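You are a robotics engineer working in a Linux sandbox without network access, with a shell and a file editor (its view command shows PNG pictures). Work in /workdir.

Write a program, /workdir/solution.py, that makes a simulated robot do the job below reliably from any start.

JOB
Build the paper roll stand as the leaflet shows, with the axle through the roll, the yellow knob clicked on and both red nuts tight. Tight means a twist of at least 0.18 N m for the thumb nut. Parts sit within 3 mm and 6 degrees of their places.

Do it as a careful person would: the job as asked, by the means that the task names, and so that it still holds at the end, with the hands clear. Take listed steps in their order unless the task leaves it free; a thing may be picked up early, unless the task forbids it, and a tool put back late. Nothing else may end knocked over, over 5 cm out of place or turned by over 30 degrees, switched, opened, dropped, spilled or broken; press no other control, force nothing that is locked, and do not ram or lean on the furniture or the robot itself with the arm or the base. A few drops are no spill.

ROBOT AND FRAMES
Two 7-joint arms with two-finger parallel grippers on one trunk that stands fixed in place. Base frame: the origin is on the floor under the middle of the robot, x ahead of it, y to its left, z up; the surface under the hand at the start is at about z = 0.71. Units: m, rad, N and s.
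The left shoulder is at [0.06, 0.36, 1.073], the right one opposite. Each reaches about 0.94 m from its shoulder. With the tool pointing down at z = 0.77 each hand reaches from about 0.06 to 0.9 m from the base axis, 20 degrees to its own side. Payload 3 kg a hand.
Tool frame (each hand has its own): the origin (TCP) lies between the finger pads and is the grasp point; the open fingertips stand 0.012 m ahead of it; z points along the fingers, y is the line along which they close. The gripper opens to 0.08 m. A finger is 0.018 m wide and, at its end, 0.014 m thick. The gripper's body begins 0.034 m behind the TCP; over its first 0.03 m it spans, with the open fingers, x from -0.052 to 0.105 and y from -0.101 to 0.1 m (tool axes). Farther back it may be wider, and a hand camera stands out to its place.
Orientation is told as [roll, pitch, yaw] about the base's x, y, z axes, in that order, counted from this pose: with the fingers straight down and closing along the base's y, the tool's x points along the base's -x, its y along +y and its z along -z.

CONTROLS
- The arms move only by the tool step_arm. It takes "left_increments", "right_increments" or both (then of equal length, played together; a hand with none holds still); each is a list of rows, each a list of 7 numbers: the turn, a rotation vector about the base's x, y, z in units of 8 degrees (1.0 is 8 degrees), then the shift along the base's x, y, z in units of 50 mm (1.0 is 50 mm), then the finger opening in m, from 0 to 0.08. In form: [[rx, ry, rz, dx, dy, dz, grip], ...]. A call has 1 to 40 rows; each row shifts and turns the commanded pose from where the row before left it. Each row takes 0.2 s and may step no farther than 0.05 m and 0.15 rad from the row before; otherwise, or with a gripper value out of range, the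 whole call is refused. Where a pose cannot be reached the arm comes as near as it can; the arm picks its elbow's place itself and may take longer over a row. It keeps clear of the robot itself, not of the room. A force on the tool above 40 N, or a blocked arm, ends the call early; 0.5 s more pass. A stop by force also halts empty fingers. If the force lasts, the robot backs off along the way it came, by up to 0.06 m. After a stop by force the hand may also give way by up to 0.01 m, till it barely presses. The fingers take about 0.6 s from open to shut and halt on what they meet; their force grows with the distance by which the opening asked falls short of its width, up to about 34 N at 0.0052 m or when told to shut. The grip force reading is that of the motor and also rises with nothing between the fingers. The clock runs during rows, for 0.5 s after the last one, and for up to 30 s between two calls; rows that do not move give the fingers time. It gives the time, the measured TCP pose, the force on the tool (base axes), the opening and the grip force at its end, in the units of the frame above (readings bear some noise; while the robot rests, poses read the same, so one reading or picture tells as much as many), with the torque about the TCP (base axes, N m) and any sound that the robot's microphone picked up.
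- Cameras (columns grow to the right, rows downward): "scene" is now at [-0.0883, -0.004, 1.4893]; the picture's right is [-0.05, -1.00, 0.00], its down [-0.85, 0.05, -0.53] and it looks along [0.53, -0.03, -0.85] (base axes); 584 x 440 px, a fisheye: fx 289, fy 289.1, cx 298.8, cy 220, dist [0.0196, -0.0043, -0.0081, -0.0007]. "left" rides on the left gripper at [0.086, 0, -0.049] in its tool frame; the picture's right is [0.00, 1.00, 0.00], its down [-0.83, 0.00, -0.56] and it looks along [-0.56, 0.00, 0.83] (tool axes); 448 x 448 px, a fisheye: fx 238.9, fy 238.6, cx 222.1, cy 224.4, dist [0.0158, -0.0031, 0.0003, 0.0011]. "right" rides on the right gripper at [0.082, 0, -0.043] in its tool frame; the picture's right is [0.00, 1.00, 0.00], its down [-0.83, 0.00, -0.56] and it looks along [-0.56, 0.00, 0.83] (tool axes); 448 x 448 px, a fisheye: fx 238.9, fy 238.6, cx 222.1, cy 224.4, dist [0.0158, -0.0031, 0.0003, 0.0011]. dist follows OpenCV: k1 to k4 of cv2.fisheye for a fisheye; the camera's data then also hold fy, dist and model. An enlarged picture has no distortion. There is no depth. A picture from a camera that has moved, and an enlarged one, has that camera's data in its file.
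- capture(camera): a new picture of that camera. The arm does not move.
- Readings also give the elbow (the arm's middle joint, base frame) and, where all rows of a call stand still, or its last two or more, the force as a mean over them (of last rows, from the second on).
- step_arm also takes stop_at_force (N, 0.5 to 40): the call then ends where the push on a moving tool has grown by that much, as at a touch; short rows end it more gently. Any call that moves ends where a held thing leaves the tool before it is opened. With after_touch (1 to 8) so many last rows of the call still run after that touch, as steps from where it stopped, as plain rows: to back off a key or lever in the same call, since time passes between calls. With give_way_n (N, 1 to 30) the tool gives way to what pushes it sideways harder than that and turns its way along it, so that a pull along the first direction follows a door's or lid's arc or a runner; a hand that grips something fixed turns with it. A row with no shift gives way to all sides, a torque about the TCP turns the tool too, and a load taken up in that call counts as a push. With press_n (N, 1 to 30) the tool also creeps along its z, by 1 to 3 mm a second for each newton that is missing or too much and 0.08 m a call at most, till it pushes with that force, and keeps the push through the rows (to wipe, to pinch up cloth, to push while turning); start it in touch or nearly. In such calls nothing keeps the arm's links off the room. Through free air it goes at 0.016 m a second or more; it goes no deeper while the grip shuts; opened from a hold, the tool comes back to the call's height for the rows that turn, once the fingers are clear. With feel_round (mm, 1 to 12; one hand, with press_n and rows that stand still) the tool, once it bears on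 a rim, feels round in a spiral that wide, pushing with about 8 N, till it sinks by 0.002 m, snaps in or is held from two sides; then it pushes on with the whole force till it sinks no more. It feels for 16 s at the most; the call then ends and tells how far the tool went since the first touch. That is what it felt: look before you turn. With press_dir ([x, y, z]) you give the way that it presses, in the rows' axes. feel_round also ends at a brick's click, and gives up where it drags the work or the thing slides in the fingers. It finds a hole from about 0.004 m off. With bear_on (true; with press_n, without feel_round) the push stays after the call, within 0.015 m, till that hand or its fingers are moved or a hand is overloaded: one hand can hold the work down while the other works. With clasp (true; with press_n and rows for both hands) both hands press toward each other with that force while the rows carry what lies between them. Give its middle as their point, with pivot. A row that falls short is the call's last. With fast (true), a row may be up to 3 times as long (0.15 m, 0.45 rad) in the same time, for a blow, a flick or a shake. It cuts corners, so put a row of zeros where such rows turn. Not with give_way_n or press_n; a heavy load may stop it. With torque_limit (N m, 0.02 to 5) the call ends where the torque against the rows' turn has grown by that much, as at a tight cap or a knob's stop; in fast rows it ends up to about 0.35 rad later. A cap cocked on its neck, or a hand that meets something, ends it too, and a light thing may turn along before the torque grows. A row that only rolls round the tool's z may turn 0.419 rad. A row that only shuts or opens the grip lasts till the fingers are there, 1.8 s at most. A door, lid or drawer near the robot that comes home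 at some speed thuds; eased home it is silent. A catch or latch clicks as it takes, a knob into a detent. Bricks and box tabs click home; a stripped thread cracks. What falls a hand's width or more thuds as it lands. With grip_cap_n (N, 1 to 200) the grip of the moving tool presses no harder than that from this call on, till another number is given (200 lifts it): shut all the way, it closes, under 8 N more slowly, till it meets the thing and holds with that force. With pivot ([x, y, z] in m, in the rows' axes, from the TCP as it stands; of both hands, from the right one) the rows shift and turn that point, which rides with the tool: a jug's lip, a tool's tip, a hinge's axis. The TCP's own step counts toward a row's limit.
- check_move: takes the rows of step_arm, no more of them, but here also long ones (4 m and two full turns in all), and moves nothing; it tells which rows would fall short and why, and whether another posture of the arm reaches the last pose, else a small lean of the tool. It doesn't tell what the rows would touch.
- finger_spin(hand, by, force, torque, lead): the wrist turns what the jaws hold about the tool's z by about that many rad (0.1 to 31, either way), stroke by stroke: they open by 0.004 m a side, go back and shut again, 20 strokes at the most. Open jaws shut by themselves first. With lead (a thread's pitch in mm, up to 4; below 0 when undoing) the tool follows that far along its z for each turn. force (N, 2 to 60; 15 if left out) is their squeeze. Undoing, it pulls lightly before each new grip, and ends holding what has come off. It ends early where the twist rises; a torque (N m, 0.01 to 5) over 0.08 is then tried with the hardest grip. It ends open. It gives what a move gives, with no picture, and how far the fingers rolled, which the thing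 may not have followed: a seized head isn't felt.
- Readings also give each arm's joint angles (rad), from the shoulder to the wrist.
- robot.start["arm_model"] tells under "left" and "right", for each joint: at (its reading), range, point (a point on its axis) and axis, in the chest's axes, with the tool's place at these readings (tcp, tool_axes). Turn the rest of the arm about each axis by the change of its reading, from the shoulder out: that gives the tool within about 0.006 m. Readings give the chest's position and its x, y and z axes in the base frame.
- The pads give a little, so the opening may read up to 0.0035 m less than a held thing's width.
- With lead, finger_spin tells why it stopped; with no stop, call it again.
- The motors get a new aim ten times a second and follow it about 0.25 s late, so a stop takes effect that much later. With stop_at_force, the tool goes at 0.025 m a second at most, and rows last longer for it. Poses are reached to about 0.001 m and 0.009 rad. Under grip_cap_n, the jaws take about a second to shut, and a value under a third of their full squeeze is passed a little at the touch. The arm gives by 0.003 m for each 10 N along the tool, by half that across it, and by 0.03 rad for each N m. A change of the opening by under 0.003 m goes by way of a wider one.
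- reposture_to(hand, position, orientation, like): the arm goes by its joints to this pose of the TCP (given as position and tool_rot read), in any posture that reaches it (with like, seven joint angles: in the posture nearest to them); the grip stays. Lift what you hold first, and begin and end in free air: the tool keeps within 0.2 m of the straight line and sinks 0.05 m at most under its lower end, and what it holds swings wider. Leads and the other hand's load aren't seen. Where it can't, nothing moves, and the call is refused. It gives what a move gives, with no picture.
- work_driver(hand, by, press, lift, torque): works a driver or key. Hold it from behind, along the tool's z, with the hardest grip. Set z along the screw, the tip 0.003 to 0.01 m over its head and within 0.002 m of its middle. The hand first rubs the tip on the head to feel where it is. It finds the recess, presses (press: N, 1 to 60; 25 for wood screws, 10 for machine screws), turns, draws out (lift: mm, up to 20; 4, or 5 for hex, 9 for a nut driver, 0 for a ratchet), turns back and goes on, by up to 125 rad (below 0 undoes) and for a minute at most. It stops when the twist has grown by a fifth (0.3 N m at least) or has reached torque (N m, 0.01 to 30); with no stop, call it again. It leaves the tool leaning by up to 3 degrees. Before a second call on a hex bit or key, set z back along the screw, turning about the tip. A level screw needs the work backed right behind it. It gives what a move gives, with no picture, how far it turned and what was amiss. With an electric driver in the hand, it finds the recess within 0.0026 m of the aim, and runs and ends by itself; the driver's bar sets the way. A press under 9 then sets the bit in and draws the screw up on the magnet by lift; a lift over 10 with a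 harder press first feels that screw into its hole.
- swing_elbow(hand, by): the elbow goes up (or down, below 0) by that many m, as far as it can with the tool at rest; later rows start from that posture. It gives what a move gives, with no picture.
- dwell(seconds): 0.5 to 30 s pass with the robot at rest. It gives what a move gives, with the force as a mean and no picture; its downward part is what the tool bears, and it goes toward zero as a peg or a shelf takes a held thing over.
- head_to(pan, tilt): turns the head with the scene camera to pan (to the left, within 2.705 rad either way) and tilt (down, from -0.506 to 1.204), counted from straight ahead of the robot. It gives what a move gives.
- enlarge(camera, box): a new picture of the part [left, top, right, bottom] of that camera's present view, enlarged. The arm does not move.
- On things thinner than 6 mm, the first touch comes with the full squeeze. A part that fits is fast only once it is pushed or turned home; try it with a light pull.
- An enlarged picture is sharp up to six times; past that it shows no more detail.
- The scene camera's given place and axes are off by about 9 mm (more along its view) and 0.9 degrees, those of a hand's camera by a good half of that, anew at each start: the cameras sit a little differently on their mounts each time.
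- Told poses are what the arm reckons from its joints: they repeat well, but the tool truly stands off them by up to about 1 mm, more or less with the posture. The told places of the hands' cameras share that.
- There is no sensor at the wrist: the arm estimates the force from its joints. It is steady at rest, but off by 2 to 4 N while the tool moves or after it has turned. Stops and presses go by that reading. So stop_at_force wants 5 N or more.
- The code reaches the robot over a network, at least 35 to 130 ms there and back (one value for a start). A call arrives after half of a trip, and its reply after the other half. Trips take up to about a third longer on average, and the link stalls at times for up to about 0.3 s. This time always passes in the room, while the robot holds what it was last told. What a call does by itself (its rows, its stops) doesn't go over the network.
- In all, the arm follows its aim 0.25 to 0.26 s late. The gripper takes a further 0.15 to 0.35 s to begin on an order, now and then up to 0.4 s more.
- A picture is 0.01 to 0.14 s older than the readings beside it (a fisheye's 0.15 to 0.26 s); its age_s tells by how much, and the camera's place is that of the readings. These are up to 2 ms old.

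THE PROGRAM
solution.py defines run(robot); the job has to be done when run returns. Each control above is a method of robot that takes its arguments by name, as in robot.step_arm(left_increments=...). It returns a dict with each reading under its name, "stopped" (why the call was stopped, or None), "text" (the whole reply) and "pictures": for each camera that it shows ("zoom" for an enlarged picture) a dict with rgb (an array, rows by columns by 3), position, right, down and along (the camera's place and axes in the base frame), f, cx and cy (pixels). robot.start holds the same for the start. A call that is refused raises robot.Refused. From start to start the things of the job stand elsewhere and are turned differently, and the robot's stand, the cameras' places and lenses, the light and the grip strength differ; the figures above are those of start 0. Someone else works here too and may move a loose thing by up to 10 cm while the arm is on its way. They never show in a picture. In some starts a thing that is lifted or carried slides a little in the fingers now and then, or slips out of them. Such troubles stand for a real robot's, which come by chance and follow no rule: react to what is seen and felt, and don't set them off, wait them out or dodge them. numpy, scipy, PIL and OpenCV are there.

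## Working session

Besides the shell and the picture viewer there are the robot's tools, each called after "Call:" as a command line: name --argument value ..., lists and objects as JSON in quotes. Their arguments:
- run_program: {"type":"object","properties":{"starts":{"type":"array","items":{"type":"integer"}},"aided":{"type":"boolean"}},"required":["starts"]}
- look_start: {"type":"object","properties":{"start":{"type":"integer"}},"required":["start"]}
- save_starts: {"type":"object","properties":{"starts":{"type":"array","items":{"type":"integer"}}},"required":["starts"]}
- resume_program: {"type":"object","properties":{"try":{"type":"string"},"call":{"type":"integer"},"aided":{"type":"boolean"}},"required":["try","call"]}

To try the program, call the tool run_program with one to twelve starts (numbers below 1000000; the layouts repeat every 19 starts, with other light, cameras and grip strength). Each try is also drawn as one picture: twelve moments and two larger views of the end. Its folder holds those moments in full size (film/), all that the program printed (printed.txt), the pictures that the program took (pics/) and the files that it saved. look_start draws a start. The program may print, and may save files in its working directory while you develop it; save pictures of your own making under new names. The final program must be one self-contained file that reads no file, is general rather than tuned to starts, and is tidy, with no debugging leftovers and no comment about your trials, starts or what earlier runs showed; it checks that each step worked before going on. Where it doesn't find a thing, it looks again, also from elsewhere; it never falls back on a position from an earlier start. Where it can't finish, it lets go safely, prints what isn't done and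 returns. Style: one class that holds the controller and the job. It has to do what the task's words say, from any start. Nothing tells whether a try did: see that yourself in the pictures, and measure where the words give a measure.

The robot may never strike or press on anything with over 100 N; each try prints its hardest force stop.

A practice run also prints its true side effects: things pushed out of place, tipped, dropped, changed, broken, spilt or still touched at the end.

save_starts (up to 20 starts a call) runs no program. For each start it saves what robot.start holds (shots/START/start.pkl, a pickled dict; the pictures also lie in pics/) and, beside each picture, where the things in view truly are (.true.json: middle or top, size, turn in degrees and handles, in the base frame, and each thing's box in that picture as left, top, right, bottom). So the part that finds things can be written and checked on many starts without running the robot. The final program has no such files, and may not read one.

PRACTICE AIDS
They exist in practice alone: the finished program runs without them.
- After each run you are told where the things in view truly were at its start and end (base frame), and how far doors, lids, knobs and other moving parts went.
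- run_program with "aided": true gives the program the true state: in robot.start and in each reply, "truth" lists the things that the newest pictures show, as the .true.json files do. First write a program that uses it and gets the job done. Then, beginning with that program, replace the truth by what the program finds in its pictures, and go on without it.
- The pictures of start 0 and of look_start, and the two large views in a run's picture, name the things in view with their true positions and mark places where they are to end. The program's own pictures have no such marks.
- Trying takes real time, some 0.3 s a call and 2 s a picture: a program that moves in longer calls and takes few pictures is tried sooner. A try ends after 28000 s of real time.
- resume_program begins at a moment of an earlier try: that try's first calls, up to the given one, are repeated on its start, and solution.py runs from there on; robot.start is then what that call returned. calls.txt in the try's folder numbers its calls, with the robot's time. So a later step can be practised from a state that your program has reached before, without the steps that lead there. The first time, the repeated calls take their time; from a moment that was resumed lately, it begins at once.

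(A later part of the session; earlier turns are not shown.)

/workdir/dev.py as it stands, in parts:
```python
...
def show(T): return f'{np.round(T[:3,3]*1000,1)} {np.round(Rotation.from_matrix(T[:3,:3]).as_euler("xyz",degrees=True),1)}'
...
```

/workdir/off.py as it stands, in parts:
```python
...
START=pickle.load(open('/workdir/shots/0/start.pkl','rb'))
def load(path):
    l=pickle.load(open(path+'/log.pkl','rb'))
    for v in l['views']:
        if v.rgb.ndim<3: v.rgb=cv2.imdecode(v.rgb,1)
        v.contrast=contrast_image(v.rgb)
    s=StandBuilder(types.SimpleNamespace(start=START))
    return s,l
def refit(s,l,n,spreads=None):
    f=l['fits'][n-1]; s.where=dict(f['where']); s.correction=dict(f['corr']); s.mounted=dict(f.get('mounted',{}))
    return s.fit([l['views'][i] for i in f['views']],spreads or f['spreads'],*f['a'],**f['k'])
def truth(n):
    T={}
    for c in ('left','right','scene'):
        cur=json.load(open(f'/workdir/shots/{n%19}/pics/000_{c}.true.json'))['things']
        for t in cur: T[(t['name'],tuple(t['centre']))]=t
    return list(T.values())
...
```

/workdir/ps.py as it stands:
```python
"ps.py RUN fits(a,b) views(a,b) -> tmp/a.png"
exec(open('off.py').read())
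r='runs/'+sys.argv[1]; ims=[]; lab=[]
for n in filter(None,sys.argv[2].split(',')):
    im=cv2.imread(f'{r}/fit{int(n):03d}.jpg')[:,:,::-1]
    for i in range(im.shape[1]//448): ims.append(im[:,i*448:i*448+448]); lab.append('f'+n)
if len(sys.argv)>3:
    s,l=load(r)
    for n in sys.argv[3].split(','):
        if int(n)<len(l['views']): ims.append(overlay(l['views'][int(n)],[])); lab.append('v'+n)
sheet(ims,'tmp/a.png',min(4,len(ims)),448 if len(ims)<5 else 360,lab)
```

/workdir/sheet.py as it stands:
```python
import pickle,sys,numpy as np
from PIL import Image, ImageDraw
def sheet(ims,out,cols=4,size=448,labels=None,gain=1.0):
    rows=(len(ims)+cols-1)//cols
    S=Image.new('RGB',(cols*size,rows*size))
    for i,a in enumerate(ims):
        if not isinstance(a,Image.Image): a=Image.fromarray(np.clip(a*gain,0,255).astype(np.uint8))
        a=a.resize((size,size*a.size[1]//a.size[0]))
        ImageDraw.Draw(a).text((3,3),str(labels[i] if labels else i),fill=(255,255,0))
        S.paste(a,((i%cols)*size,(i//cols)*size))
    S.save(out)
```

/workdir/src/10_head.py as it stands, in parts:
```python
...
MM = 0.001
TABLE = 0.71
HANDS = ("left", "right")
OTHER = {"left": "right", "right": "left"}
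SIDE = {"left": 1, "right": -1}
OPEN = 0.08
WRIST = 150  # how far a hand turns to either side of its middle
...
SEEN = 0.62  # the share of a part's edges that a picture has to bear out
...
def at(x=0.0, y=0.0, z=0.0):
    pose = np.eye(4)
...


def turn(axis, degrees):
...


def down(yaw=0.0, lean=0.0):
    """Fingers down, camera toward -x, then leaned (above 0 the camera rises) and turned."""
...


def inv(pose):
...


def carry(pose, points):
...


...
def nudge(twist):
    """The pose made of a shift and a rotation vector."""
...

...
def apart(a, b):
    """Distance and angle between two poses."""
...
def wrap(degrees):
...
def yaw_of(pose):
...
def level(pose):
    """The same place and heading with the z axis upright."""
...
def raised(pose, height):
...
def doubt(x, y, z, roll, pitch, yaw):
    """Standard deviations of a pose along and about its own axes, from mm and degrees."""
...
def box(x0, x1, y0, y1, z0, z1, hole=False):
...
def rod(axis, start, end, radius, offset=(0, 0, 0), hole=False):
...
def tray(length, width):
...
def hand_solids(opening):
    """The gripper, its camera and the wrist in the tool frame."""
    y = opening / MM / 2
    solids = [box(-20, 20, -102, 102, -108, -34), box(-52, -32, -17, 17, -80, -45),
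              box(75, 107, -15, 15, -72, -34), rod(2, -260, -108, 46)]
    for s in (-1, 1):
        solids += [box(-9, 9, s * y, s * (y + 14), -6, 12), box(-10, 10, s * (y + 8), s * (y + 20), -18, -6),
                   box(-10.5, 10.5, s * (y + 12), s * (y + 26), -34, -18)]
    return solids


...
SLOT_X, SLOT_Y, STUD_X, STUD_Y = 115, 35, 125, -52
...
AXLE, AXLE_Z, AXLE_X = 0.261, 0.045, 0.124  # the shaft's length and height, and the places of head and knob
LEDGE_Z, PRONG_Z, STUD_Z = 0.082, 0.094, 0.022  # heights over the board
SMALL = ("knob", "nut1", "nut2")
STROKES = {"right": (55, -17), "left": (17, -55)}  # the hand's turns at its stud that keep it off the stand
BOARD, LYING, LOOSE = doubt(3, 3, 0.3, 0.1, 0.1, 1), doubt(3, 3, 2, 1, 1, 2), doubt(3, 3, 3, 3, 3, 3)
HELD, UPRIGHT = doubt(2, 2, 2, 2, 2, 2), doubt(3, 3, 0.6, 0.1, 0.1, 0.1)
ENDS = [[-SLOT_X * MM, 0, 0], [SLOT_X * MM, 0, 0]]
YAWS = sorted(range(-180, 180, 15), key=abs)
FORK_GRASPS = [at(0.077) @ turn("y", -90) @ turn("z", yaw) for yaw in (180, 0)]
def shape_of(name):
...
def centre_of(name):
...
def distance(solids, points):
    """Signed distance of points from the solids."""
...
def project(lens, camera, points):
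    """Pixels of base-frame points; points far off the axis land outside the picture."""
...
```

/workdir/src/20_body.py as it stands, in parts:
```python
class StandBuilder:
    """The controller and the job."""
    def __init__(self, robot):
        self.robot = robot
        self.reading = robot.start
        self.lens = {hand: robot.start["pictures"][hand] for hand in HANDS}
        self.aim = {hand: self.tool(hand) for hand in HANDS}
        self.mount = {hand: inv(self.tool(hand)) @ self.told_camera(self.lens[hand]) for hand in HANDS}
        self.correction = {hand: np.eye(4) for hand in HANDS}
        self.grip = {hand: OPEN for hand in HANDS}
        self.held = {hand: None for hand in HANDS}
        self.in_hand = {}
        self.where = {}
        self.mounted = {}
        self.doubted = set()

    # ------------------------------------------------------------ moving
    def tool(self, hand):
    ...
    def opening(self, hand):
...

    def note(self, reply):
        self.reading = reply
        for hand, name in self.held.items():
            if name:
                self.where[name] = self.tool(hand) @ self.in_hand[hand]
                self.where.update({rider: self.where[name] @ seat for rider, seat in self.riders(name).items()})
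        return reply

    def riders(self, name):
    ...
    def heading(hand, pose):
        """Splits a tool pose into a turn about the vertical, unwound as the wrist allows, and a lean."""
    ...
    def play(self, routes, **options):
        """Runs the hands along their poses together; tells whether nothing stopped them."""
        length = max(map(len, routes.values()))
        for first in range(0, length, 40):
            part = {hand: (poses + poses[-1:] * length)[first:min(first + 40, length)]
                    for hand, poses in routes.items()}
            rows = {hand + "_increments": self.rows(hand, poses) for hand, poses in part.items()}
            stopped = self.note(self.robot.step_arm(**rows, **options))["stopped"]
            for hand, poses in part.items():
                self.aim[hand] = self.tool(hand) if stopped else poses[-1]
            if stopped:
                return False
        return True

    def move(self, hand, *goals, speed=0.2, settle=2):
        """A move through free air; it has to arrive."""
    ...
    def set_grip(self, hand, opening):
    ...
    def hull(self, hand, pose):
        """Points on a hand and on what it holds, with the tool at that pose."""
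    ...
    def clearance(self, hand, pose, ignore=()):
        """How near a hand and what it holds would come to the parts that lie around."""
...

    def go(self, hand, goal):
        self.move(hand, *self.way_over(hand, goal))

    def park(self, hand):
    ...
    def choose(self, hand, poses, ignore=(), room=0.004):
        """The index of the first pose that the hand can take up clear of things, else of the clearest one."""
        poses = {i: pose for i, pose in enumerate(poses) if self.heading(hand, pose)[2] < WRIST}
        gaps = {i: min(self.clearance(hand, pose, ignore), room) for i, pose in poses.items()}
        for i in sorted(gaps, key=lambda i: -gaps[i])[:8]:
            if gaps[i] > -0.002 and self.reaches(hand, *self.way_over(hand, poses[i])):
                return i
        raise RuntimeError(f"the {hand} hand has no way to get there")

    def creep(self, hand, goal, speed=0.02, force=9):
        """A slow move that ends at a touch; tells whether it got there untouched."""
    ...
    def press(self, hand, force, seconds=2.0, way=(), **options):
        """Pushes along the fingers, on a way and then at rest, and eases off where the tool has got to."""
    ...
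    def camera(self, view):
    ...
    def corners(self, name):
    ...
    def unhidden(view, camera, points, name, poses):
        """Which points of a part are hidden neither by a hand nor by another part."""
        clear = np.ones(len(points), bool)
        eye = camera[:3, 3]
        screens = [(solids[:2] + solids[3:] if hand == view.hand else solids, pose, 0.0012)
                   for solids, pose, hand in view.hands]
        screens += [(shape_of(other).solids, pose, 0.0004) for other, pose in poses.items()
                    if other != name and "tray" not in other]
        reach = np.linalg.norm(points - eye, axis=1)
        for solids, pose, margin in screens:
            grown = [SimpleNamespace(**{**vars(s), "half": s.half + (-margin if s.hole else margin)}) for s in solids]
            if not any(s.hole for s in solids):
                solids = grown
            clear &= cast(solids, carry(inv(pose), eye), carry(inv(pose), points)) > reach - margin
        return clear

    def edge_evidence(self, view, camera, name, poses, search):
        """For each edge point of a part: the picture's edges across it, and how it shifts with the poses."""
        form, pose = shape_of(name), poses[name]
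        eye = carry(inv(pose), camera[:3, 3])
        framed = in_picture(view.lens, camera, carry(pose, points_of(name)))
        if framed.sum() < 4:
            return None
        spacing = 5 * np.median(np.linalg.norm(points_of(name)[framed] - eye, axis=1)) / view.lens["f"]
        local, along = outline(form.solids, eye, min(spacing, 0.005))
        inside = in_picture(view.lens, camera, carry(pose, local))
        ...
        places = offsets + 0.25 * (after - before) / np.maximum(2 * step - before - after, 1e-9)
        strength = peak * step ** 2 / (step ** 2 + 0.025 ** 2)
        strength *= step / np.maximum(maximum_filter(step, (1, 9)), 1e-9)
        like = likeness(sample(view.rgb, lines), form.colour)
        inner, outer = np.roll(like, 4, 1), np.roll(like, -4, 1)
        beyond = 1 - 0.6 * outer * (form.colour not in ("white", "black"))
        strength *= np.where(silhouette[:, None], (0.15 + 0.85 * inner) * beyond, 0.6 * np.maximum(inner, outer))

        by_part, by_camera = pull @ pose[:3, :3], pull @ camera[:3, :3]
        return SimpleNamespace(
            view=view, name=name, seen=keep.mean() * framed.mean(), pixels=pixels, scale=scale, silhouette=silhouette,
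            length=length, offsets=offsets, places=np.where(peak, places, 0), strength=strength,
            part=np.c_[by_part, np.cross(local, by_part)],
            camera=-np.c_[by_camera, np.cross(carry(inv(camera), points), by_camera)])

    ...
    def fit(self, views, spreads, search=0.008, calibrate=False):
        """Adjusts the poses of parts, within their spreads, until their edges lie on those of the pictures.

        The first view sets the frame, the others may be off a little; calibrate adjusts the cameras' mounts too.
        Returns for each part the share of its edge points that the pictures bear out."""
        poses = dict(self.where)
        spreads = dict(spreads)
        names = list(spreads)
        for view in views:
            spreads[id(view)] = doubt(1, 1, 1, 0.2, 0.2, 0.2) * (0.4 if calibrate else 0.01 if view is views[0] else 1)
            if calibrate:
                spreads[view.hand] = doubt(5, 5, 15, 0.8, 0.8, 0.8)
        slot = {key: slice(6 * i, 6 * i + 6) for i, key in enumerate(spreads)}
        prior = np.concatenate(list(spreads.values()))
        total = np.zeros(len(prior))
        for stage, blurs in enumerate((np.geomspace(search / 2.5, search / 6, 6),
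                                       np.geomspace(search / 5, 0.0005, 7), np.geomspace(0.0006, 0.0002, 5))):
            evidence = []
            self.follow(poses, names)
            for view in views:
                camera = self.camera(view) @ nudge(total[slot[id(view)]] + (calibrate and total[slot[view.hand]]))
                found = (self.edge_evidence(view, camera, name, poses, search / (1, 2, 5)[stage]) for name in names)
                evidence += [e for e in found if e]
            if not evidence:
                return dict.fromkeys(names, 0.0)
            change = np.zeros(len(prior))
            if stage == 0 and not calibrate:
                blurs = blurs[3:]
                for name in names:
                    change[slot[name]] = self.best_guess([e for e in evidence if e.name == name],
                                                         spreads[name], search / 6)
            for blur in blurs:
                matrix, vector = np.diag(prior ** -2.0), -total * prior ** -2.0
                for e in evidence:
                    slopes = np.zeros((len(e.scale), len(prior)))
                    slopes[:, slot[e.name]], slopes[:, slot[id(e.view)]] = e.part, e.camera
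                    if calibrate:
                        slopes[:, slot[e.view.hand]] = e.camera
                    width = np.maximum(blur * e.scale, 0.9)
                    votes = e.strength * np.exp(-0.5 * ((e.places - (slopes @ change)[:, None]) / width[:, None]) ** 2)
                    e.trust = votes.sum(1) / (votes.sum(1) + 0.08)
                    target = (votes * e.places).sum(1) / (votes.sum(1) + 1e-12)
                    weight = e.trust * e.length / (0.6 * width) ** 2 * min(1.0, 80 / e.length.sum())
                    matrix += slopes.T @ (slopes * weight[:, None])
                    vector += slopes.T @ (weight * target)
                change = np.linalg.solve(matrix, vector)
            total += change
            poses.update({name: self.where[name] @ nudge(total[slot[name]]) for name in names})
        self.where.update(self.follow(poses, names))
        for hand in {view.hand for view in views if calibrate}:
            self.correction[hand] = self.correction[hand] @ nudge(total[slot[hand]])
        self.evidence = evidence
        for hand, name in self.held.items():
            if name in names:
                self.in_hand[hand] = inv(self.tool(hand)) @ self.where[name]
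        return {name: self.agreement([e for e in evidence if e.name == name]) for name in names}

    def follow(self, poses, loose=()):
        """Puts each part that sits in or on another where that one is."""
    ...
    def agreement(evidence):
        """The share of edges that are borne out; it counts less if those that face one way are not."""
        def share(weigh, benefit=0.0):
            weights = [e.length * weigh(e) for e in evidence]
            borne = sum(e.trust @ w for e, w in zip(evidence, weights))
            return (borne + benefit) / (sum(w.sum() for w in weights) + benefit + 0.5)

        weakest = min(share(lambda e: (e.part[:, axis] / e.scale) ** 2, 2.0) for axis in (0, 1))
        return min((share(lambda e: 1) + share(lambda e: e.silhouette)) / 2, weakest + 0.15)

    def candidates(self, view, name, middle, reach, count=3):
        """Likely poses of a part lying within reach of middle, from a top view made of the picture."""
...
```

View /workdir/tmp/a.png

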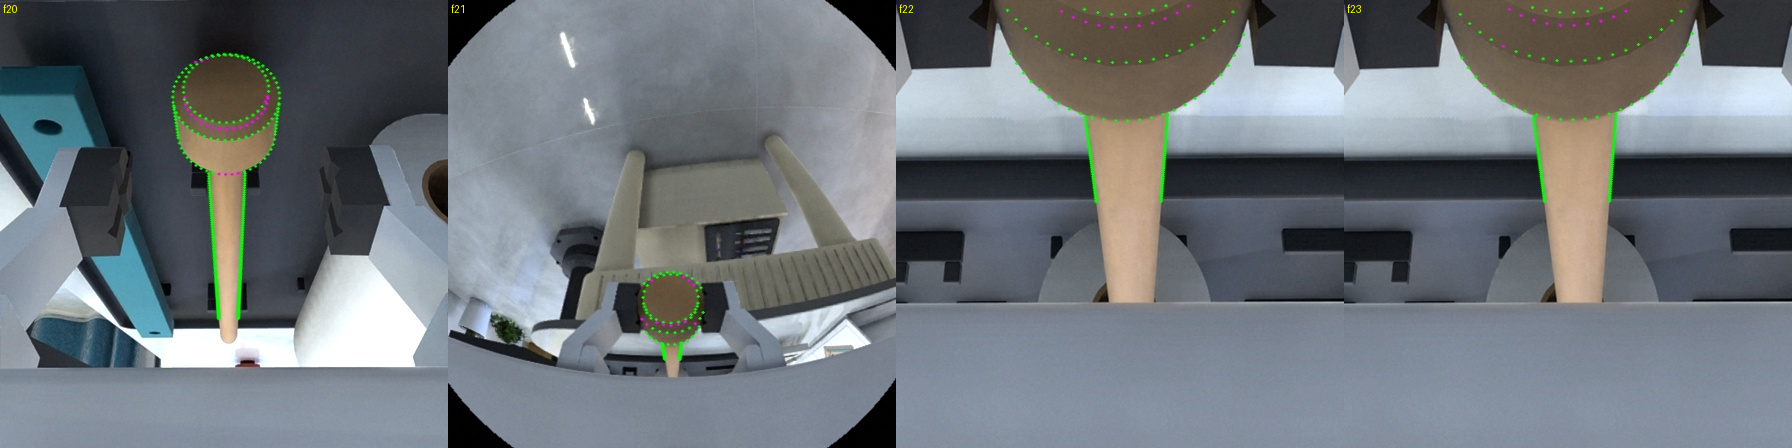

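```bash
cd /workdir && cat > o11.py <<'E'
exec(open('off.py').read())
s=StandBuilder(types.SimpleNamespace(start=START))
s.__dict__.update(pickle.load(open('runs/023_start5/mark_fork2.pkl','rb')))
s.reading['left_opening']=.046
for n in s.where: print(n,show(s.where[n]))
for lean in (-12,-20):
    p=s.where['axle']@at(-0.0115, 0, 0.002) @ down(0, lean)
    print(show(p),s.heading('left',p))
    for n in s.where: print(n, round(s.clearance('left',p,[k for k in s.where if k!=n])*1000,1),end='; ')
E
python3 o11.py; tail -n 12 runs/023_start2/printed.txt | cut -c1-330; tail -5 runs/023_start2/calls.txt | cut -c1-300; grep -n "fork2" runs/023_start5/printed.txt | cut -c1-200 | head; tail -4 runs/023_start5/calls.txt | cut -c1-400
```

```text
board [497.  -76.5 730. ] [ -0.   -0.  -88.7]
small tray [ 473.5 -374.1  708.8] [  0.1  -0.1 105.3]
fork1 [529.4  39.3 730. ] [ 35.3 -90.   56. ]
fork2 [ 535.1 -191.3  730.2] [-169.1  -89.5  -99.5]
knob [ 426.7 -542.7  707.5] [-1.6 -3.5  0. ]
nut1 [ 350.2 -182.   706.1] [ 1.  -0.3 -0. ]
nut2 [ 370.1 -520.8  705.8] [-0.9 -0.4  0. ]
large tray [529.6 273.1 709.7] [-0.1 -0.1 86.9]
ledge [592.6 291.6 721.2] [-1.1 -0.1 72.5]
bar [361.6 282.3 726.1] [ 0.7 -2.3 86.9]
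axle [418.2 400.4 730.8] [  0.    0.  -93.2]
roll [478.3 277.4 747.2] [-0.  -1.2 87.2]
[418.8 411.9 732.8] [180.   12.   86.8] (np.float64(-93.21294596240222), array([-0.21,  0.01, -0.  ]), np.float64(56.43882960084238))
board 19.2; small tray 19.2; fork1 19.2; fork2 19.2; knob 19.2; nut1 19.2; nut2 19.2; large tray -1.3; ledge 19.2; bar -3.7; axle 9.0; roll 13.8; [418.8 411.9 732.8] [180.   20.   86.8] (np.float64(-93.2129470298832), array([-0.35,  0.02, -0.  ]), np.float64(56.43883066832336))
board 18.4; small tray 18.4; fork1 18.4; fork2 18.4; knob 18.4; nut1 18.4; nut2 18.4; large tray -1.3; ledge 18.4; bar -4.1; axle 9.0; roll 16.6;   File "solution.py", line 892, in mount_fork
    self.hand_over(name)
    ~~~~~~~~~~~~~~^^^^^^
  File "solution.py", line 875, in hand_over
    self.go("right", offer @ inv(self.in_hand["right"]))
    ~~~~~~~^^^^^^^^^^^^^^^^^^^^^^^^^^^^^^^^^^^^^^^^^^^^^
  File "solution.py", line 456, in go
    self.move(hand, *self.way_over(hand, goal))
    ~~~~~~~~~^^^^^^^^^^^^^^^^^^^^^^^^^^^^^^^^^^
  File "solution.py", line 412, in move
    raise RuntimeError(f"the {hand} hand did not arrive ({self.reading['stopped'] or 'it fell short'})")
RuntimeError: the right hand did not arrive (stopped in row 7 (right hand): the held thing left the tool; the commanded pose is now the measured one)
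42 84.3 s enlarge
43 85.1 s step_arm
44 87.1 s step_arm
45 89.2 s step_arm
46 91.2 s step_arm
5: spot fork2 view 7 [ 484.9 -417.2  719.2] [-2.1 -2.5 15.6]
35: fit 10 #75 v[17] fork2 0.86 [2.3 1.2 0.9] [ 2.2  2.2 -0.2]
36: fit 11 #77 v[18] fork2 0.84 [ 0.2 -0.2 -0.2] [0.  0.1 0. ]
38: fit 12 #85 v[19] fork2 0.54 [-6.3 -0.4 -0.8] [-0.7 -8.  -0.3]
40: fit 13 #96 v[20] fork2 0.85 [ 6.   0.1 -1.9] [ 0.8 -4.3 -0. ] | board 0.88 [-0.3  0.7  0.3] [0.  0.1 0.1]
41: fit 14 #98 v[21] fork2 0.73 [ 0.4  0.2 -0.1] [-0.4  0.5 -0.2] | board 0.83 [ 0.1  0.4 -0. ] [ 0.  -0.  -0.4]
43: fit 15 #100 v[22] fork2 0.73 [-0.  -0.2  0.1] [-0.2 -0.1  0.1] | board 0.87 [ 0.1 -0.  -0. ] [0. 0. 0.]
45: fit 16 #102 v[23] fork2 0.74 [-0.  -0.1 -0. ] [ 0.  0. -0.] | board 0.82 [0.2 0.1 0. ] [ 0. -0. -0.]
49: fit 17 #108 v[24] fork2 0.82 [-0.1  0.  -1.1] [ 0.2 -0.5  0.1] | board 0.89 [ 0.  -0.4  0. ] [-0.  -0.   0.2]
51:== fork2 call 108 t=182
109 182.2 s check_move
110 186.2 s step_arm
111 186.2 s enlarge
112 187.8 s step_arm
```

```bash
cd /workdir && cat > o12.py <<'E'
exec(open('off.py').read())
for n in range(19):
    T=truth(n); print(n, '; '.join(f"{t['name'][:14]} {np.round(np.array(t['centre'])*1000).astype(int).tolist()} {t.get('yaw',t.get('turn'))}" for t in T if any(k in t['name'] for k in ('tray','roll','bar','axle','ledge')) and 'knob' not in t['name']))
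print(truth(5)[0])
print(sorted({t['name'] for n in range(19) for t in truth(n)}))
E
python3 o12.py; head -14 runs/023_start5/printed.txt | cut -c1-200; python3 ps.py 023_start5 "" 7,8,9
```

```text
0 roll stand boa [476, -11, 731] -7.0; wooden axle [359, 353, 729] 179.0; drawing paper  [427, 353, 742] 179.0; pen ledge [556, 392, 729] 95.0; paper clamp ba [309, 355, 726] -91.0; small black pa [408, -324, 715] -99.0
1 roll stand boa [577, 87, 731] -88.0; wooden axle [457, 496, 729] 172.0; drawing paper  [525, 487, 742] 172.0; pen ledge [671, 537, 729] -103.0; paper clamp ba [408, 504, 726] -98.0; small black pa [542, -196, 715] -92.0
2 roll stand boa [625, 55, 731] -85.0; wooden axle [542, 416, 729] -175.0; drawing paper  [610, 422, 742] -175.0; pen ledge [701, 430, 729] -85.0; paper clamp ba [493, 413, 726] -85.0; small black pa [578, -281, 715] -90.0; large black pa [616, 423, 719] -85.0
3 roll stand boa [410, 107, 731] 75.0; wooden axle [360, 489, 729] 178.0; drawing paper  [428, 487, 742] 178.0; pen ledge [579, 229, 725] 85.0; paper clamp ba [310, 491, 726] -92.0; large black pa [434, 487, 719] -92.0; roll stand lea [737, 495, 843] -89.0; small black pa [436, -212, 715] -82.0
4 roll stand boa [473, -11, 731] 127.0; wooden axle [394, 390, 729] -178.0; drawing paper  [462, 392, 742] -178.0; pen ledge [553, 395, 729] -88.0; paper clamp ba [344, 389, 726] -88.0
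5 roll stand boa [496, -76, 731] -88.0; wooden axle [413, 280, 729] 177.0; drawing paper  [481, 277, 742] 177.0; pen ledge [594, 293, 729] 73.0; paper clamp ba [363, 283, 726] -93.0; roll stand lea [786, 320, 843] -90.0; small black pa [473, -373, 715] -75.0; large black pa [487, 277, 719] -93.0
6 roll stand boa [512, 27, 731] -87.0; wooden axle [432, 437, 729] 176.0; drawing paper  [500, 433, 742] 176.0; pen ledge [609, 390, 729] -97.0; paper clamp ba [382, 441, 726] -94.0
7 roll stand boa [471, 53, 731] -74.0; wooden axle [415, 415, 729] -176.0; drawing paper  [484, 420, 742] -176.0; pen ledge [610, 378, 729] -96.0; paper clamp ba [366, 412, 726] -86.0; small black pa [493, -295, 715] -81.0
8 roll stand boa [503, -35, 731] -127.0; wooden axle [444, 328, 729] -176.0; drawing paper  [512, 333, 742] -176.0; pen ledge [590, 344, 729] -85.0; paper clamp ba [395, 325, 726] -86.0; large black pa [518, 333, 719] -86.0
9 roll stand boa [521, 15, 731] -172.0; wooden axle [435, 353, 729] 174.0; drawing paper  [503, 347, 742] 174.0; pen ledge [638, 295, 729] -101.0; paper clamp ba [385, 358, 726] -96.0; roll stand lea [805, 365, 843] -90.0; large black pa [509, 346, 719] -96.0
10 roll stand boa [569, -27, 731] -94.0; wooden axle [488, 335, 729] 175.0; drawing paper  [556, 329, 742] 175.0; pen ledge [689, 395, 729] 80.0; paper clamp ba [438, 339, 726] -95.0; large black pa [562, 328, 719] -95.0; roll stand lea [864, 356, 843] -88.0; small black pa [534, -340, 715] -89.0
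11 roll stand boa [707, 17, 731] 167.0; wooden axle [600, 322, 729] -177.0; drawing paper  [668, 326, 742] -177.0; pen ledge [819, 387, 729] 88.0; paper clamp ba [551, 319, 726] -87.0; large black pa [674, 327, 719] -87.0; small black pa [688, -339, 715] -85.0; roll stand lea [998, 365, 843] -91.0
12 roll stand boa [574, 22, 731] -98.0; wooden axle [581, 379, 729] -174.0; drawing paper  [649, 387, 742] -174.0; pen ledge [774, 302, 729] -103.0; paper clamp ba [532, 374, 726] -84.0; small black pa [619, -267, 715] -91.0; large black pa [655, 388, 719] -84.0; roll stand lea [960, 410, 843] -92.0
13 roll stand boa [455, -45, 731] -168.0; wooden axle [395, 311, 729] -175.0; drawing paper  [463, 318, 742] -175.0; pen ledge [553, 326, 729] -85.0; paper clamp ba [345, 307, 726] -85.0
14 roll stand boa [489, 114, 731] -88.0; wooden axle [397, 454, 729] -179.0; drawing paper  [466, 455, 742] -179.0; pen ledge [557, 456, 729] -89.0; paper clamp ba [348, 454, 726] -89.0; large black pa [472, 455, 719] -89.0; small black pa [465, -200, 715] -90.0; roll stand lea [809, 503, 843] -96.0
15 roll stand boa [623, 40, 731] 144.0; wooden axle [520, 421, 729] 175.0; drawing paper  [588, 416, 742] 175.0; pen ledge [679, 408, 729] -95.0; paper clamp ba [471, 426, 726] -95.0; small black pa [550, -244, 715] -90.0; large black pa [594, 415, 719] -95.0
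16 roll stand boa [582, -9, 731] -8.0; wooden axle [469, 328, 729] -167.0; drawing paper  [536, 344, 742] -167.0; pen ledge [628, 391, 729] -71.0; paper clamp ba [420, 318, 726] -77.0; small black pa [541, -339, 715] -92.0
17 roll stand boa [607, -68, 731] -88.0; wooden axle [533, 352, 729] 173.0; drawing paper  [601, 344, 742] 173.0; pen ledge [707, 279, 729] -104.0; paper clamp ba [484, 359, 726] -97.0; large black pa [607, 343, 719] -97.0; small black pa [560, -362, 715] -88.0
18 roll stand boa [405, -39, 731] 87.0; wooden axle [390, 349, 729] 171.0; drawing paper  [457, 339, 742] 171.0; pen ledge [547, 325, 729] -99.0; paper clamp ba [341, 357, 726] -99.0; small black pa [431, -344, 715] -94.0
{'name': 'roll stand board', 'centre': [0.496, -0.076, 0.731], 'size': [0.3, 0.15, 0.042], 'yaw': -88.0, 'tilt': 0, 'foot_top_z': [0.71, 0.752], 'box': [226, 183, 322, 241]}
['axle knob', 'drawing paper roll', 'emerald green marker', 'emerald green marker cap', 'forked side piece', 'large black parts tray', 'lilac marker cap', 'mint green marker cap', 'paper clamp bar', 'pen ledge', 'pine green marker cap', 'roll stand board', 'roll stand leaflet', 'rose pink marker cap', 'salmon marker cap', 'small black parts tray', 'thumb nut', 'turquoise marker cap', 'wooden axle', 'yellow marker cap']
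 spot board view 0 [491.7 -69.7 728.6] [ -0.3   0.1 -88.9]
 fit 1 #26 v[1, 2, 3, 4, 5, 6] board 0.87 [5.9 4.2 0. ] [0.  0.  0.3]
 spot small tray view 7 [ 473.5 -374.1  708.8] [  0.1  -0.1 105.3]
 spot fork1 view 7 [ 456.4 -331.3  720.9] [ 0.3 -2.3 15.2]
 spot fork2 view 7 [ 484.9 -417.2  719.2] [-2.1 -2.5 15.6]
 spot knob view 7 [ 426.7 -542.7  707.5] [-1.6 -3.5  0. ]
 spot nut1 view 7 [ 350.2 -182.   706.1] [ 1.  -0.3 -0. ]
 spot nut2 view 7 [ 370.1 -520.8  705.8] [-0.9 -0.4  0. ]
 spot large tray view 8 [529.6 273.1 709.7] [-0.1 -0.1 86.9]
 spot ledge view 8 [592.6 291.6 721.2] [-1.1 -0.1 72.5]
 spot bar view 8 [361.6 282.3 726.1] [ 0.7 -2.3 86.9]
 spot axle view 8 [418.2 400.4 730.8] [  0.    0.  -93.2]
 spot roll view 8 [478.3 277.4 747.2] [-0.  -1.2 87.2]
== survey call 30 t=52
```

View /workdir/tmp/a.png

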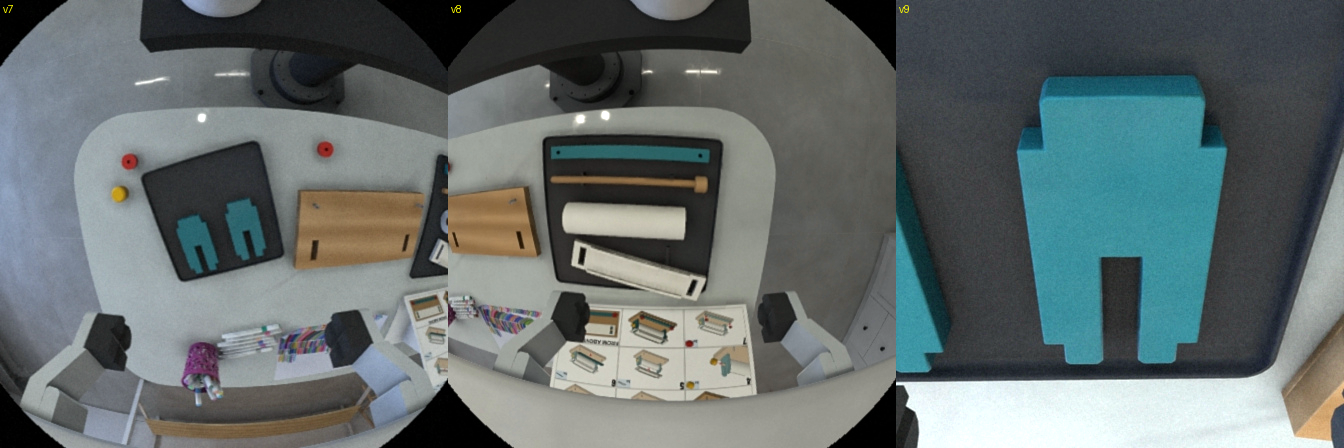

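```bash
cd /workdir && cat > o13.py <<'E'
exec(open('off.py').read())
import itertools
for hand in HANDS:
  rays=[]
  for st in (0,1,2,5,6,7):
    s,l=load(f'runs/023_start{st}')
    vs=[v for v in l['views'] if v.hand==hand and 'dist' in v.lens]
    g=np.mean([v.contrast for v in vs],0)
    v=vs[0]; cam=l['mount'][hand]@l['corr'][hand]
    col=g[:,200:245].mean(1); d=np.linalg.norm(np.gradient(col,axis=0),axis=1); r=330+d[330:440].argmax()
    zs=np.linspace(-.05,-.02,301); P=np.c_[np.full(301,.02),np.zeros(301),zs]
    rows=project(v.lens,cam,P)[:,1]; z=zs[np.abs(rows-r).argmin()]
    print(hand,st,len(vs),r,'cam',cam[:3,3]*1000,'z at x=20:',round(z*1000,1),'slope',round(np.degrees(np.arctan2(z-cam[2,3],cam[0,3]-.02)),1))
E
python3 o13.py
python3 - <<'E'
import sys; sys.path.insert(0,'/workdir')
from sheet import sheet
import cv2
ims=[cv2.imread(f'/workdir/shots/{n}/pics/000_scene.png')[60:400,20:380,::-1] for n in range(19)]
ims=[cv2.resize(i,(340,340)) for i in ims]
sheet(ims,'/workdir/tmp/a.png',5,300,[str(n) for n in range(19)])
E
```

```text
left 0 21 403 cam [ 91.56  -1.58 -50.76] z at x=20: -34.1 slope 13.1
left 1 6 339 cam [ 85.53   0.91 -61.09] z at x=20: -24.9 slope 28.9
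left 2 4 331 cam [ 89.35  -4.17 -50.69] z at x=20: -20.0 slope 23.9
left 5 3 400 cam [ 85.98  -1.36 -53.68] z at x=20: -37.1 slope 14.1
left 6 9 428 cam [ 83.23   0.38 -44.59] z at x=20: -36.4 slope 7.4
left 7 9 338 cam [ 87.44  -2.27 -49.77] z at x=20: -20.0 slope 23.8
right 0 7 387 cam [ 95.09   1.07 -59.18] z at x=20: -35.8 slope 17.3
right 1 3 422 cam [ 82.3    1.34 -40.28] z at x=20: -30.7 slope 8.7
right 2 3 394 cam [ 92.42  -0.19 -55.68] z at x=20: -35.8 slope 15.4
right 5 2 423 cam [ 78.65  -1.9  -36.75] z at x=20: -27.4 slope 9.1
right 6 2 383 cam [ 87.67   1.84 -49.69] z at x=20: -27.1 slope 18.5
right 7 3 402 cam [ 82.38   5.46 -50.45] z at x=20: -35.7 slope 13.3
```

View /workdir/tmp/a.png

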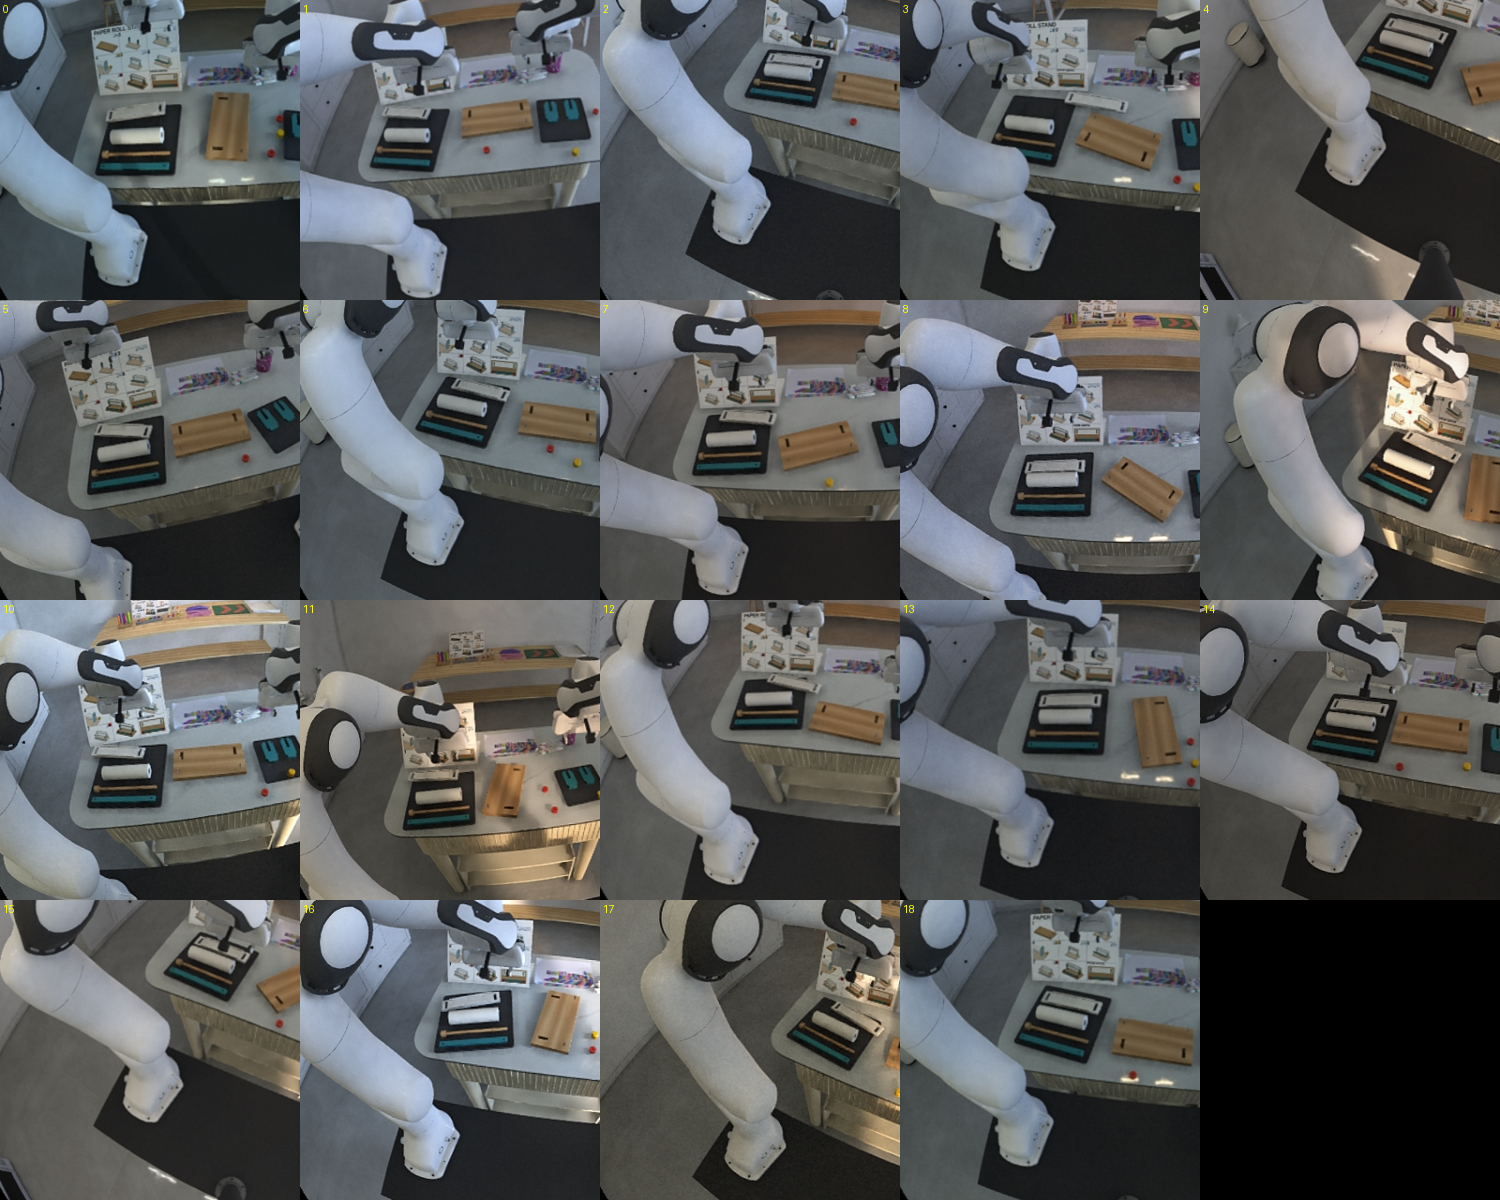

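```bash
cd /workdir && cp -r src src_v1 && python3 - <<'E'
import re
p='src/10_head.py'; s=open(p).read()
s=s.replace('''    solids = [box(-20, 20, -102, 102, -108, -34), box(-52, -32, -17, 17, -80, -45),
              box(75, 107, -15, 15, -72, -34), rod(2, -260, -108, 46)]''','''    solids = [box(75, 107, -15, 15, -72, -34), box(-20, 20, -102, 102, -108, -37), box(-9, 9, -100, 100, -37, -34),
              box(-52, -32, -17, 17, -80, -45), rod(2, -260, -108, 46)]''')
s=s.replace('"""The gripper, its camera and the wrist in the tool frame."""','"""The hand\'s camera, the gripper and the wrist in the tool frame."""')
s=s.replace('''BOARD, LYING, LOOSE = doubt(3, 3, 0.3, 0.1, 0.1, 1), doubt(3, 3, 2, 1, 1, 2), doubt(3, 3, 3, 3, 3, 3)
HELD, UPRIGHT = doubt(2, 2, 2, 2, 2, 2), doubt(3, 3, 0.6, 0.1, 0.1, 0.1)
''','''BOARD, LYING, LOOSE = doubt(3, 3, 0.3, 0.1, 0.1, 1), doubt(3, 3, 2, 1, 1, 2), doubt(3, 3, 3, 3, 3, 3)
UPRIGHT, ALONG = doubt(3, 3, 0.6, 0.1, 0.1, 0.1), doubt(2, 0.5, 0.5, 0.1, 0.1, 0.1)
HELD, SLID = doubt(2, 1.2, 2, 0.5, 1.5, 0.5), doubt(5, 1, 5, 0.3, 7, 0.3)  # in the axes of the holding tool
''')
open(p,'w').write(s)

p='src/20_body.py'; s=open(p).read()
s=s.replace('''        self.in_hand = {}
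        self.where = {}
        self.mounted = {}
        self.doubted = set()
''','''        self.in_hand = {}  # each held part's pose in the tool frame
        self.taken_at = {}  # the tool pose at which it was gripped
        self.entry = {}  # the tool pose from which it is being put in
        self.where = {}
        self.mounted = {}  # part: what it sits on, and its pose on that
        self.doubted = set()
        self.evidence = []
''')
s=s.replace('''                self.aim[hand] = self.tool(hand) if stopped else poses[-1]
            if stopped:
''','''                self.aim[hand] = self.tool(hand) if stopped else poses[-1]
            if "left the tool" in (stopped or "") or any(map(self.lost, HANDS)):
                raise RuntimeError("a part slipped out of the fingers")
            if stopped:
''')
s=s.replace('''    def note(self, reply):
''','''    def lost(self, hand):
        return self.held[hand] is not None and self.opening(hand) < 0.015

    def note(self, reply):
''')
s=s.replace('''    def go(self, hand, goal):
        self.move''','''    def go(self, hand, goal):
        self.entry.pop(hand, None)
        self.move''')
s=s.replace("for i in sorted(gaps, key=lambda i: -gaps[i])[:8]:","for i in sorted(gaps, key=lambda i: -gaps[i])[:16]:")
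s=s.replace("(solids[:2] + solids[3:] if hand == view.hand else solids, pose, 0.0012)","(solids[1:] if hand == view.hand else solids, pose, 0.0012)")
s=s.replace('''    def edge_evidence(self, view, camera, name, poses, search):
        """For each edge point of a part: the picture's edges across it, and how it shifts with the poses."""''','''    def edge_evidence(self, view, camera, name, poses, frame, search):
        """For each edge point of a part: the picture's edges across it, and how it shifts with frame and camera."""''')
s=s.replace("by_part, by_camera = pull @ pose[:3, :3], pull @ camera[:3, :3]","by_part, by_camera = pull @ frame[:3, :3], pull @ camera[:3, :3]")
s=s.replace('''            length=length, offsets=offsets, places=np.where(peak, places, 0), strength=strength,
            part=np.c_[by_part, np.cross(local, by_part)],''','''            length=length, offsets=offsets, places=np.where(peak, places, 0), strength=strength,
            facing=(pull @ pose[:3, :2] / scale[:, None]) ** 2,
            part=np.c_[by_part, np.cross(carry(inv(frame), points), by_part)],''')
s=s.replace("weakest = min(share(lambda e: (e.part[:, axis] / e.scale) ** 2, 2.0) for axis in (0, 1))","weakest = min(share(lambda e: e.facing[:, axis], 2.0) for axis in (0, 1))")
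s=s.replace('''        Returns for each part the share of its edge points that the pictures bear out."""
        poses = dict(self.where)
        spreads = dict(spreads)
        names = list(spreads)
''','''        A held part is adjusted about its tool's axes. Returns for each part the share of its edges borne out."""
        poses = dict(self.where)
        spreads = dict(spreads)
        names = list(spreads)
        frames = {**poses, **{name: self.tool(hand) for hand, name in self.held.items()}}
''')
s=s.replace('''                found = (self.edge_evidence(view, camera, name, poses, search / (1, 2, 5)[stage]) for name in names)
                evidence += [e for e in found if e]
''','''                evidence += filter(None, (self.edge_evidence(view, camera, name, poses, frames[name] @ nudge(
                    total[slot[name]]), search / (1, 2, 5)[stage]) for name in names))
            self.evidence = evidence
''')
s=s.replace('''            poses.update({name: self.where[name] @ nudge(total[slot[name]]) for name in names})
''','''            for name in names:
                poses[name] = frames[name] @ nudge(total[slot[name]]) @ inv(frames[name]) @ self.where[name]
''')
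s=s.replace('''        self.evidence = evidence
        for hand, name in self.held.items():
            if name in names:''','''        for hand, name in self.held.items():
            if name in names:''')
open(p,'w').write(s)
E
cat > src/30_find.py <<'E'

    # ------------------------------------------------------------ finding

    def floor(self, pose):
        """The height of the board, tray or table under a place."""
        for support, height in (("board", 0.02), ("small tray", 0.004), ("large tray", 0.004)):
            if support in self.where:
                offset = carry(inv(self.where[support]), pose[:3, 3])
                if (np.abs(offset[:2]) < shape_of(support).solids[0].half[:2] - 0.005).all():
                    return TABLE + height
        return TABLE

    def spot(self, view, name):
        """Looks for a loose part in a picture; tells whether it is there."""
        self.where.pop(name, None)
        flat = name == "board" or "tray" in name
        others = [(shape_of(other).solids, inv(pose)) for other, pose in self.where.items()
                  if "tray" not in other and other != "board" and other not in self.riders(name)]
        resting, askew = doubt(6, 6, 0.6, 0.2, 0.2, 2), doubt(6, 6, 5, 4, 4, 3)
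        found = []
        for rank, pose in enumerate(self.candidates(view, name, view.told[:2, 3] + [0.1, 0], 0.45)):
            if name in SMALL:
                pose = raised(pose, self.floor(pose))
            for spread in (resting,) if flat or name in SMALL else (resting, askew):
                self.where[name] = pose
                share = self.fit([view], {name: spread}, 0.010)[name] + 0.12 * ("tray" in name)
                fitted = self.where.pop(name)
                centre = carry(fitted, [centre_of(name)])
                free = flat or all(distance(solids, carry(back, centre))[0] > 0.002 for solids, back in others)
                if free and share > SEEN and self.evidence[0].seen > 0.4:
                    found.append((share - 0.01 * rank - 0.06 * (spread is askew), fitted))
        if found:
            self.where[name] = max(found, key=lambda item: item[0])[1]
            self.follow(self.where)
            self.doubted.discard(name)
        return bool(found)

    def search(self, first, *names):
        """Looks over the table, from one place after another, until these parts are found."""
        missing = list(names)
        for x, y, yaw in ((0.42, 0.36, 0), (0.58, 0.33, 0), (0.48, 0.08, -20), (0.4, 0.5, -60), (0.62, 0.1, -90)):
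            for hand in (first, OTHER[first]):
                if not self.held[hand]:
                    self.go(hand, at(x, y * SIDE[hand], TABLE + 0.35) @ down(yaw * SIDE[hand], 15))
                view = self.look(hand)
                missing = [name for name in missing if not self.spot(view, name)]
                self.park(hand)
                if not missing:
                    return
        self.doubted.update(missing)
        raise RuntimeError(f"the {missing[0]} is not to be seen")

    def calibrate(self):
        """Finds how the cameras truly sit on the hands, from three views of the board by each."""
        views = []
        for hand in HANDS:
            self.correction[hand] = np.eye(4)
            for reach, yaw, tilt in ((0.34, 0, 16), (0.27, -85, 38), (0.27, 35, 34)):
                poses = [self.facing(hand, self.where["board"][:3, 3], reach, yaw * share * SIDE[hand], tilt + more)
                         for share in (1, 0.7) for more in (0, 10, 20)]
                self.go(hand, poses[self.choose(hand, poses)])
                views.append(self.look(hand, self.corners("board"), 0.025))
            self.park(hand)
        self.where["board"] = raised(level(self.where["board"]), TABLE + 0.02)
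        self.fit(views, {"board": doubt(8, 8, 0.03, 0.05, 0.05, 3)}, 0.02, calibrate=True)
        if min(self.agreement([e for e in self.evidence if e.view is view]) for view in views) < SEEN - 0.12:
            raise RuntimeError("the board does not show alike in all pictures")

    def measure(self, cameras, spreads, search=0.006):
        """Measures parts anew. cameras: for each hand that looks, its points of interest.

        Each part has to be about where it is expected, but a held one may have slid in the fingers.
        Parts other than the first may be out of sight."""
        if "board" in spreads:
            self.where["board"] = raised(level(self.where["board"]), TABLE + 0.02)
        views = [self.look(hand, points) for hand, points in cameras.items()]
        before, results = (self.where, self.in_hand), []
        wide = {}
        while len(results) < 1 + bool(wide):
            self.where, self.in_hand = map(dict, before)
            if wide:
                self.fit(views, wide, search * 3)
            shares = self.fit(views, spreads, search)
            shares = {name: share for i, (name, share) in enumerate(shares.items())
                      if i == 0 or sum(e.length.sum() for e in self.evidence if e.name == name) > 15}
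            results.append((np.mean(list(shares.values())) - 0.03 * bool(wide), shares, self.where, self.in_hand))
            wide = {name: SLID if name in self.held.values() else spreads[name] * 3 for name, share in shares.items()
                    if name in self.held.values() or share < SEEN + 0.1} or wide
        _, shares, self.where, self.in_hand = max(results, key=lambda result: result[0])
        if missed := [name for name, share in shares.items() if share < SEEN - 0.07]:
            self.where, self.in_hand = before
            self.doubted.update(missed)
            raise RuntimeError(f"the {missed[0]} is not where it was")
        self.doubted -= set(shares)

    def watch(self, hand, point, yaws, reach=0.28, tilt=50):
        """Brings a free hand's camera to look at a point, with the first of these headings that it can take."""
        poses = [self.facing(hand, point, reach + more, yaw, tilt - steeper)
                 for more, steeper in ((0, 0), (0, 12), (0.06, 6), (0.06, 22)) for yaw in yaws]
        self.go(hand, poses[self.choose(hand, poses, room=0.03)])

    def around(self, name, x=0.0, y=0.0, z=0.0, size=0.03):
        """Points that span a ball around a place on a part."""
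        return carry(self.where[name], np.vstack([np.eye(3), -np.eye(3)]) * size + [x, y, z])

    def on_board(self, name):
        return inv(self.where["board"]) @ self.where[name]

    def confirm(self, name, seat, marks):
        """Counts a part as mounted if it was measured with its marks where that seat on the board has them."""
        if np.linalg.norm(carry(self.on_board(name), marks) - carry(seat, marks), axis=1).max() > 0.0045:
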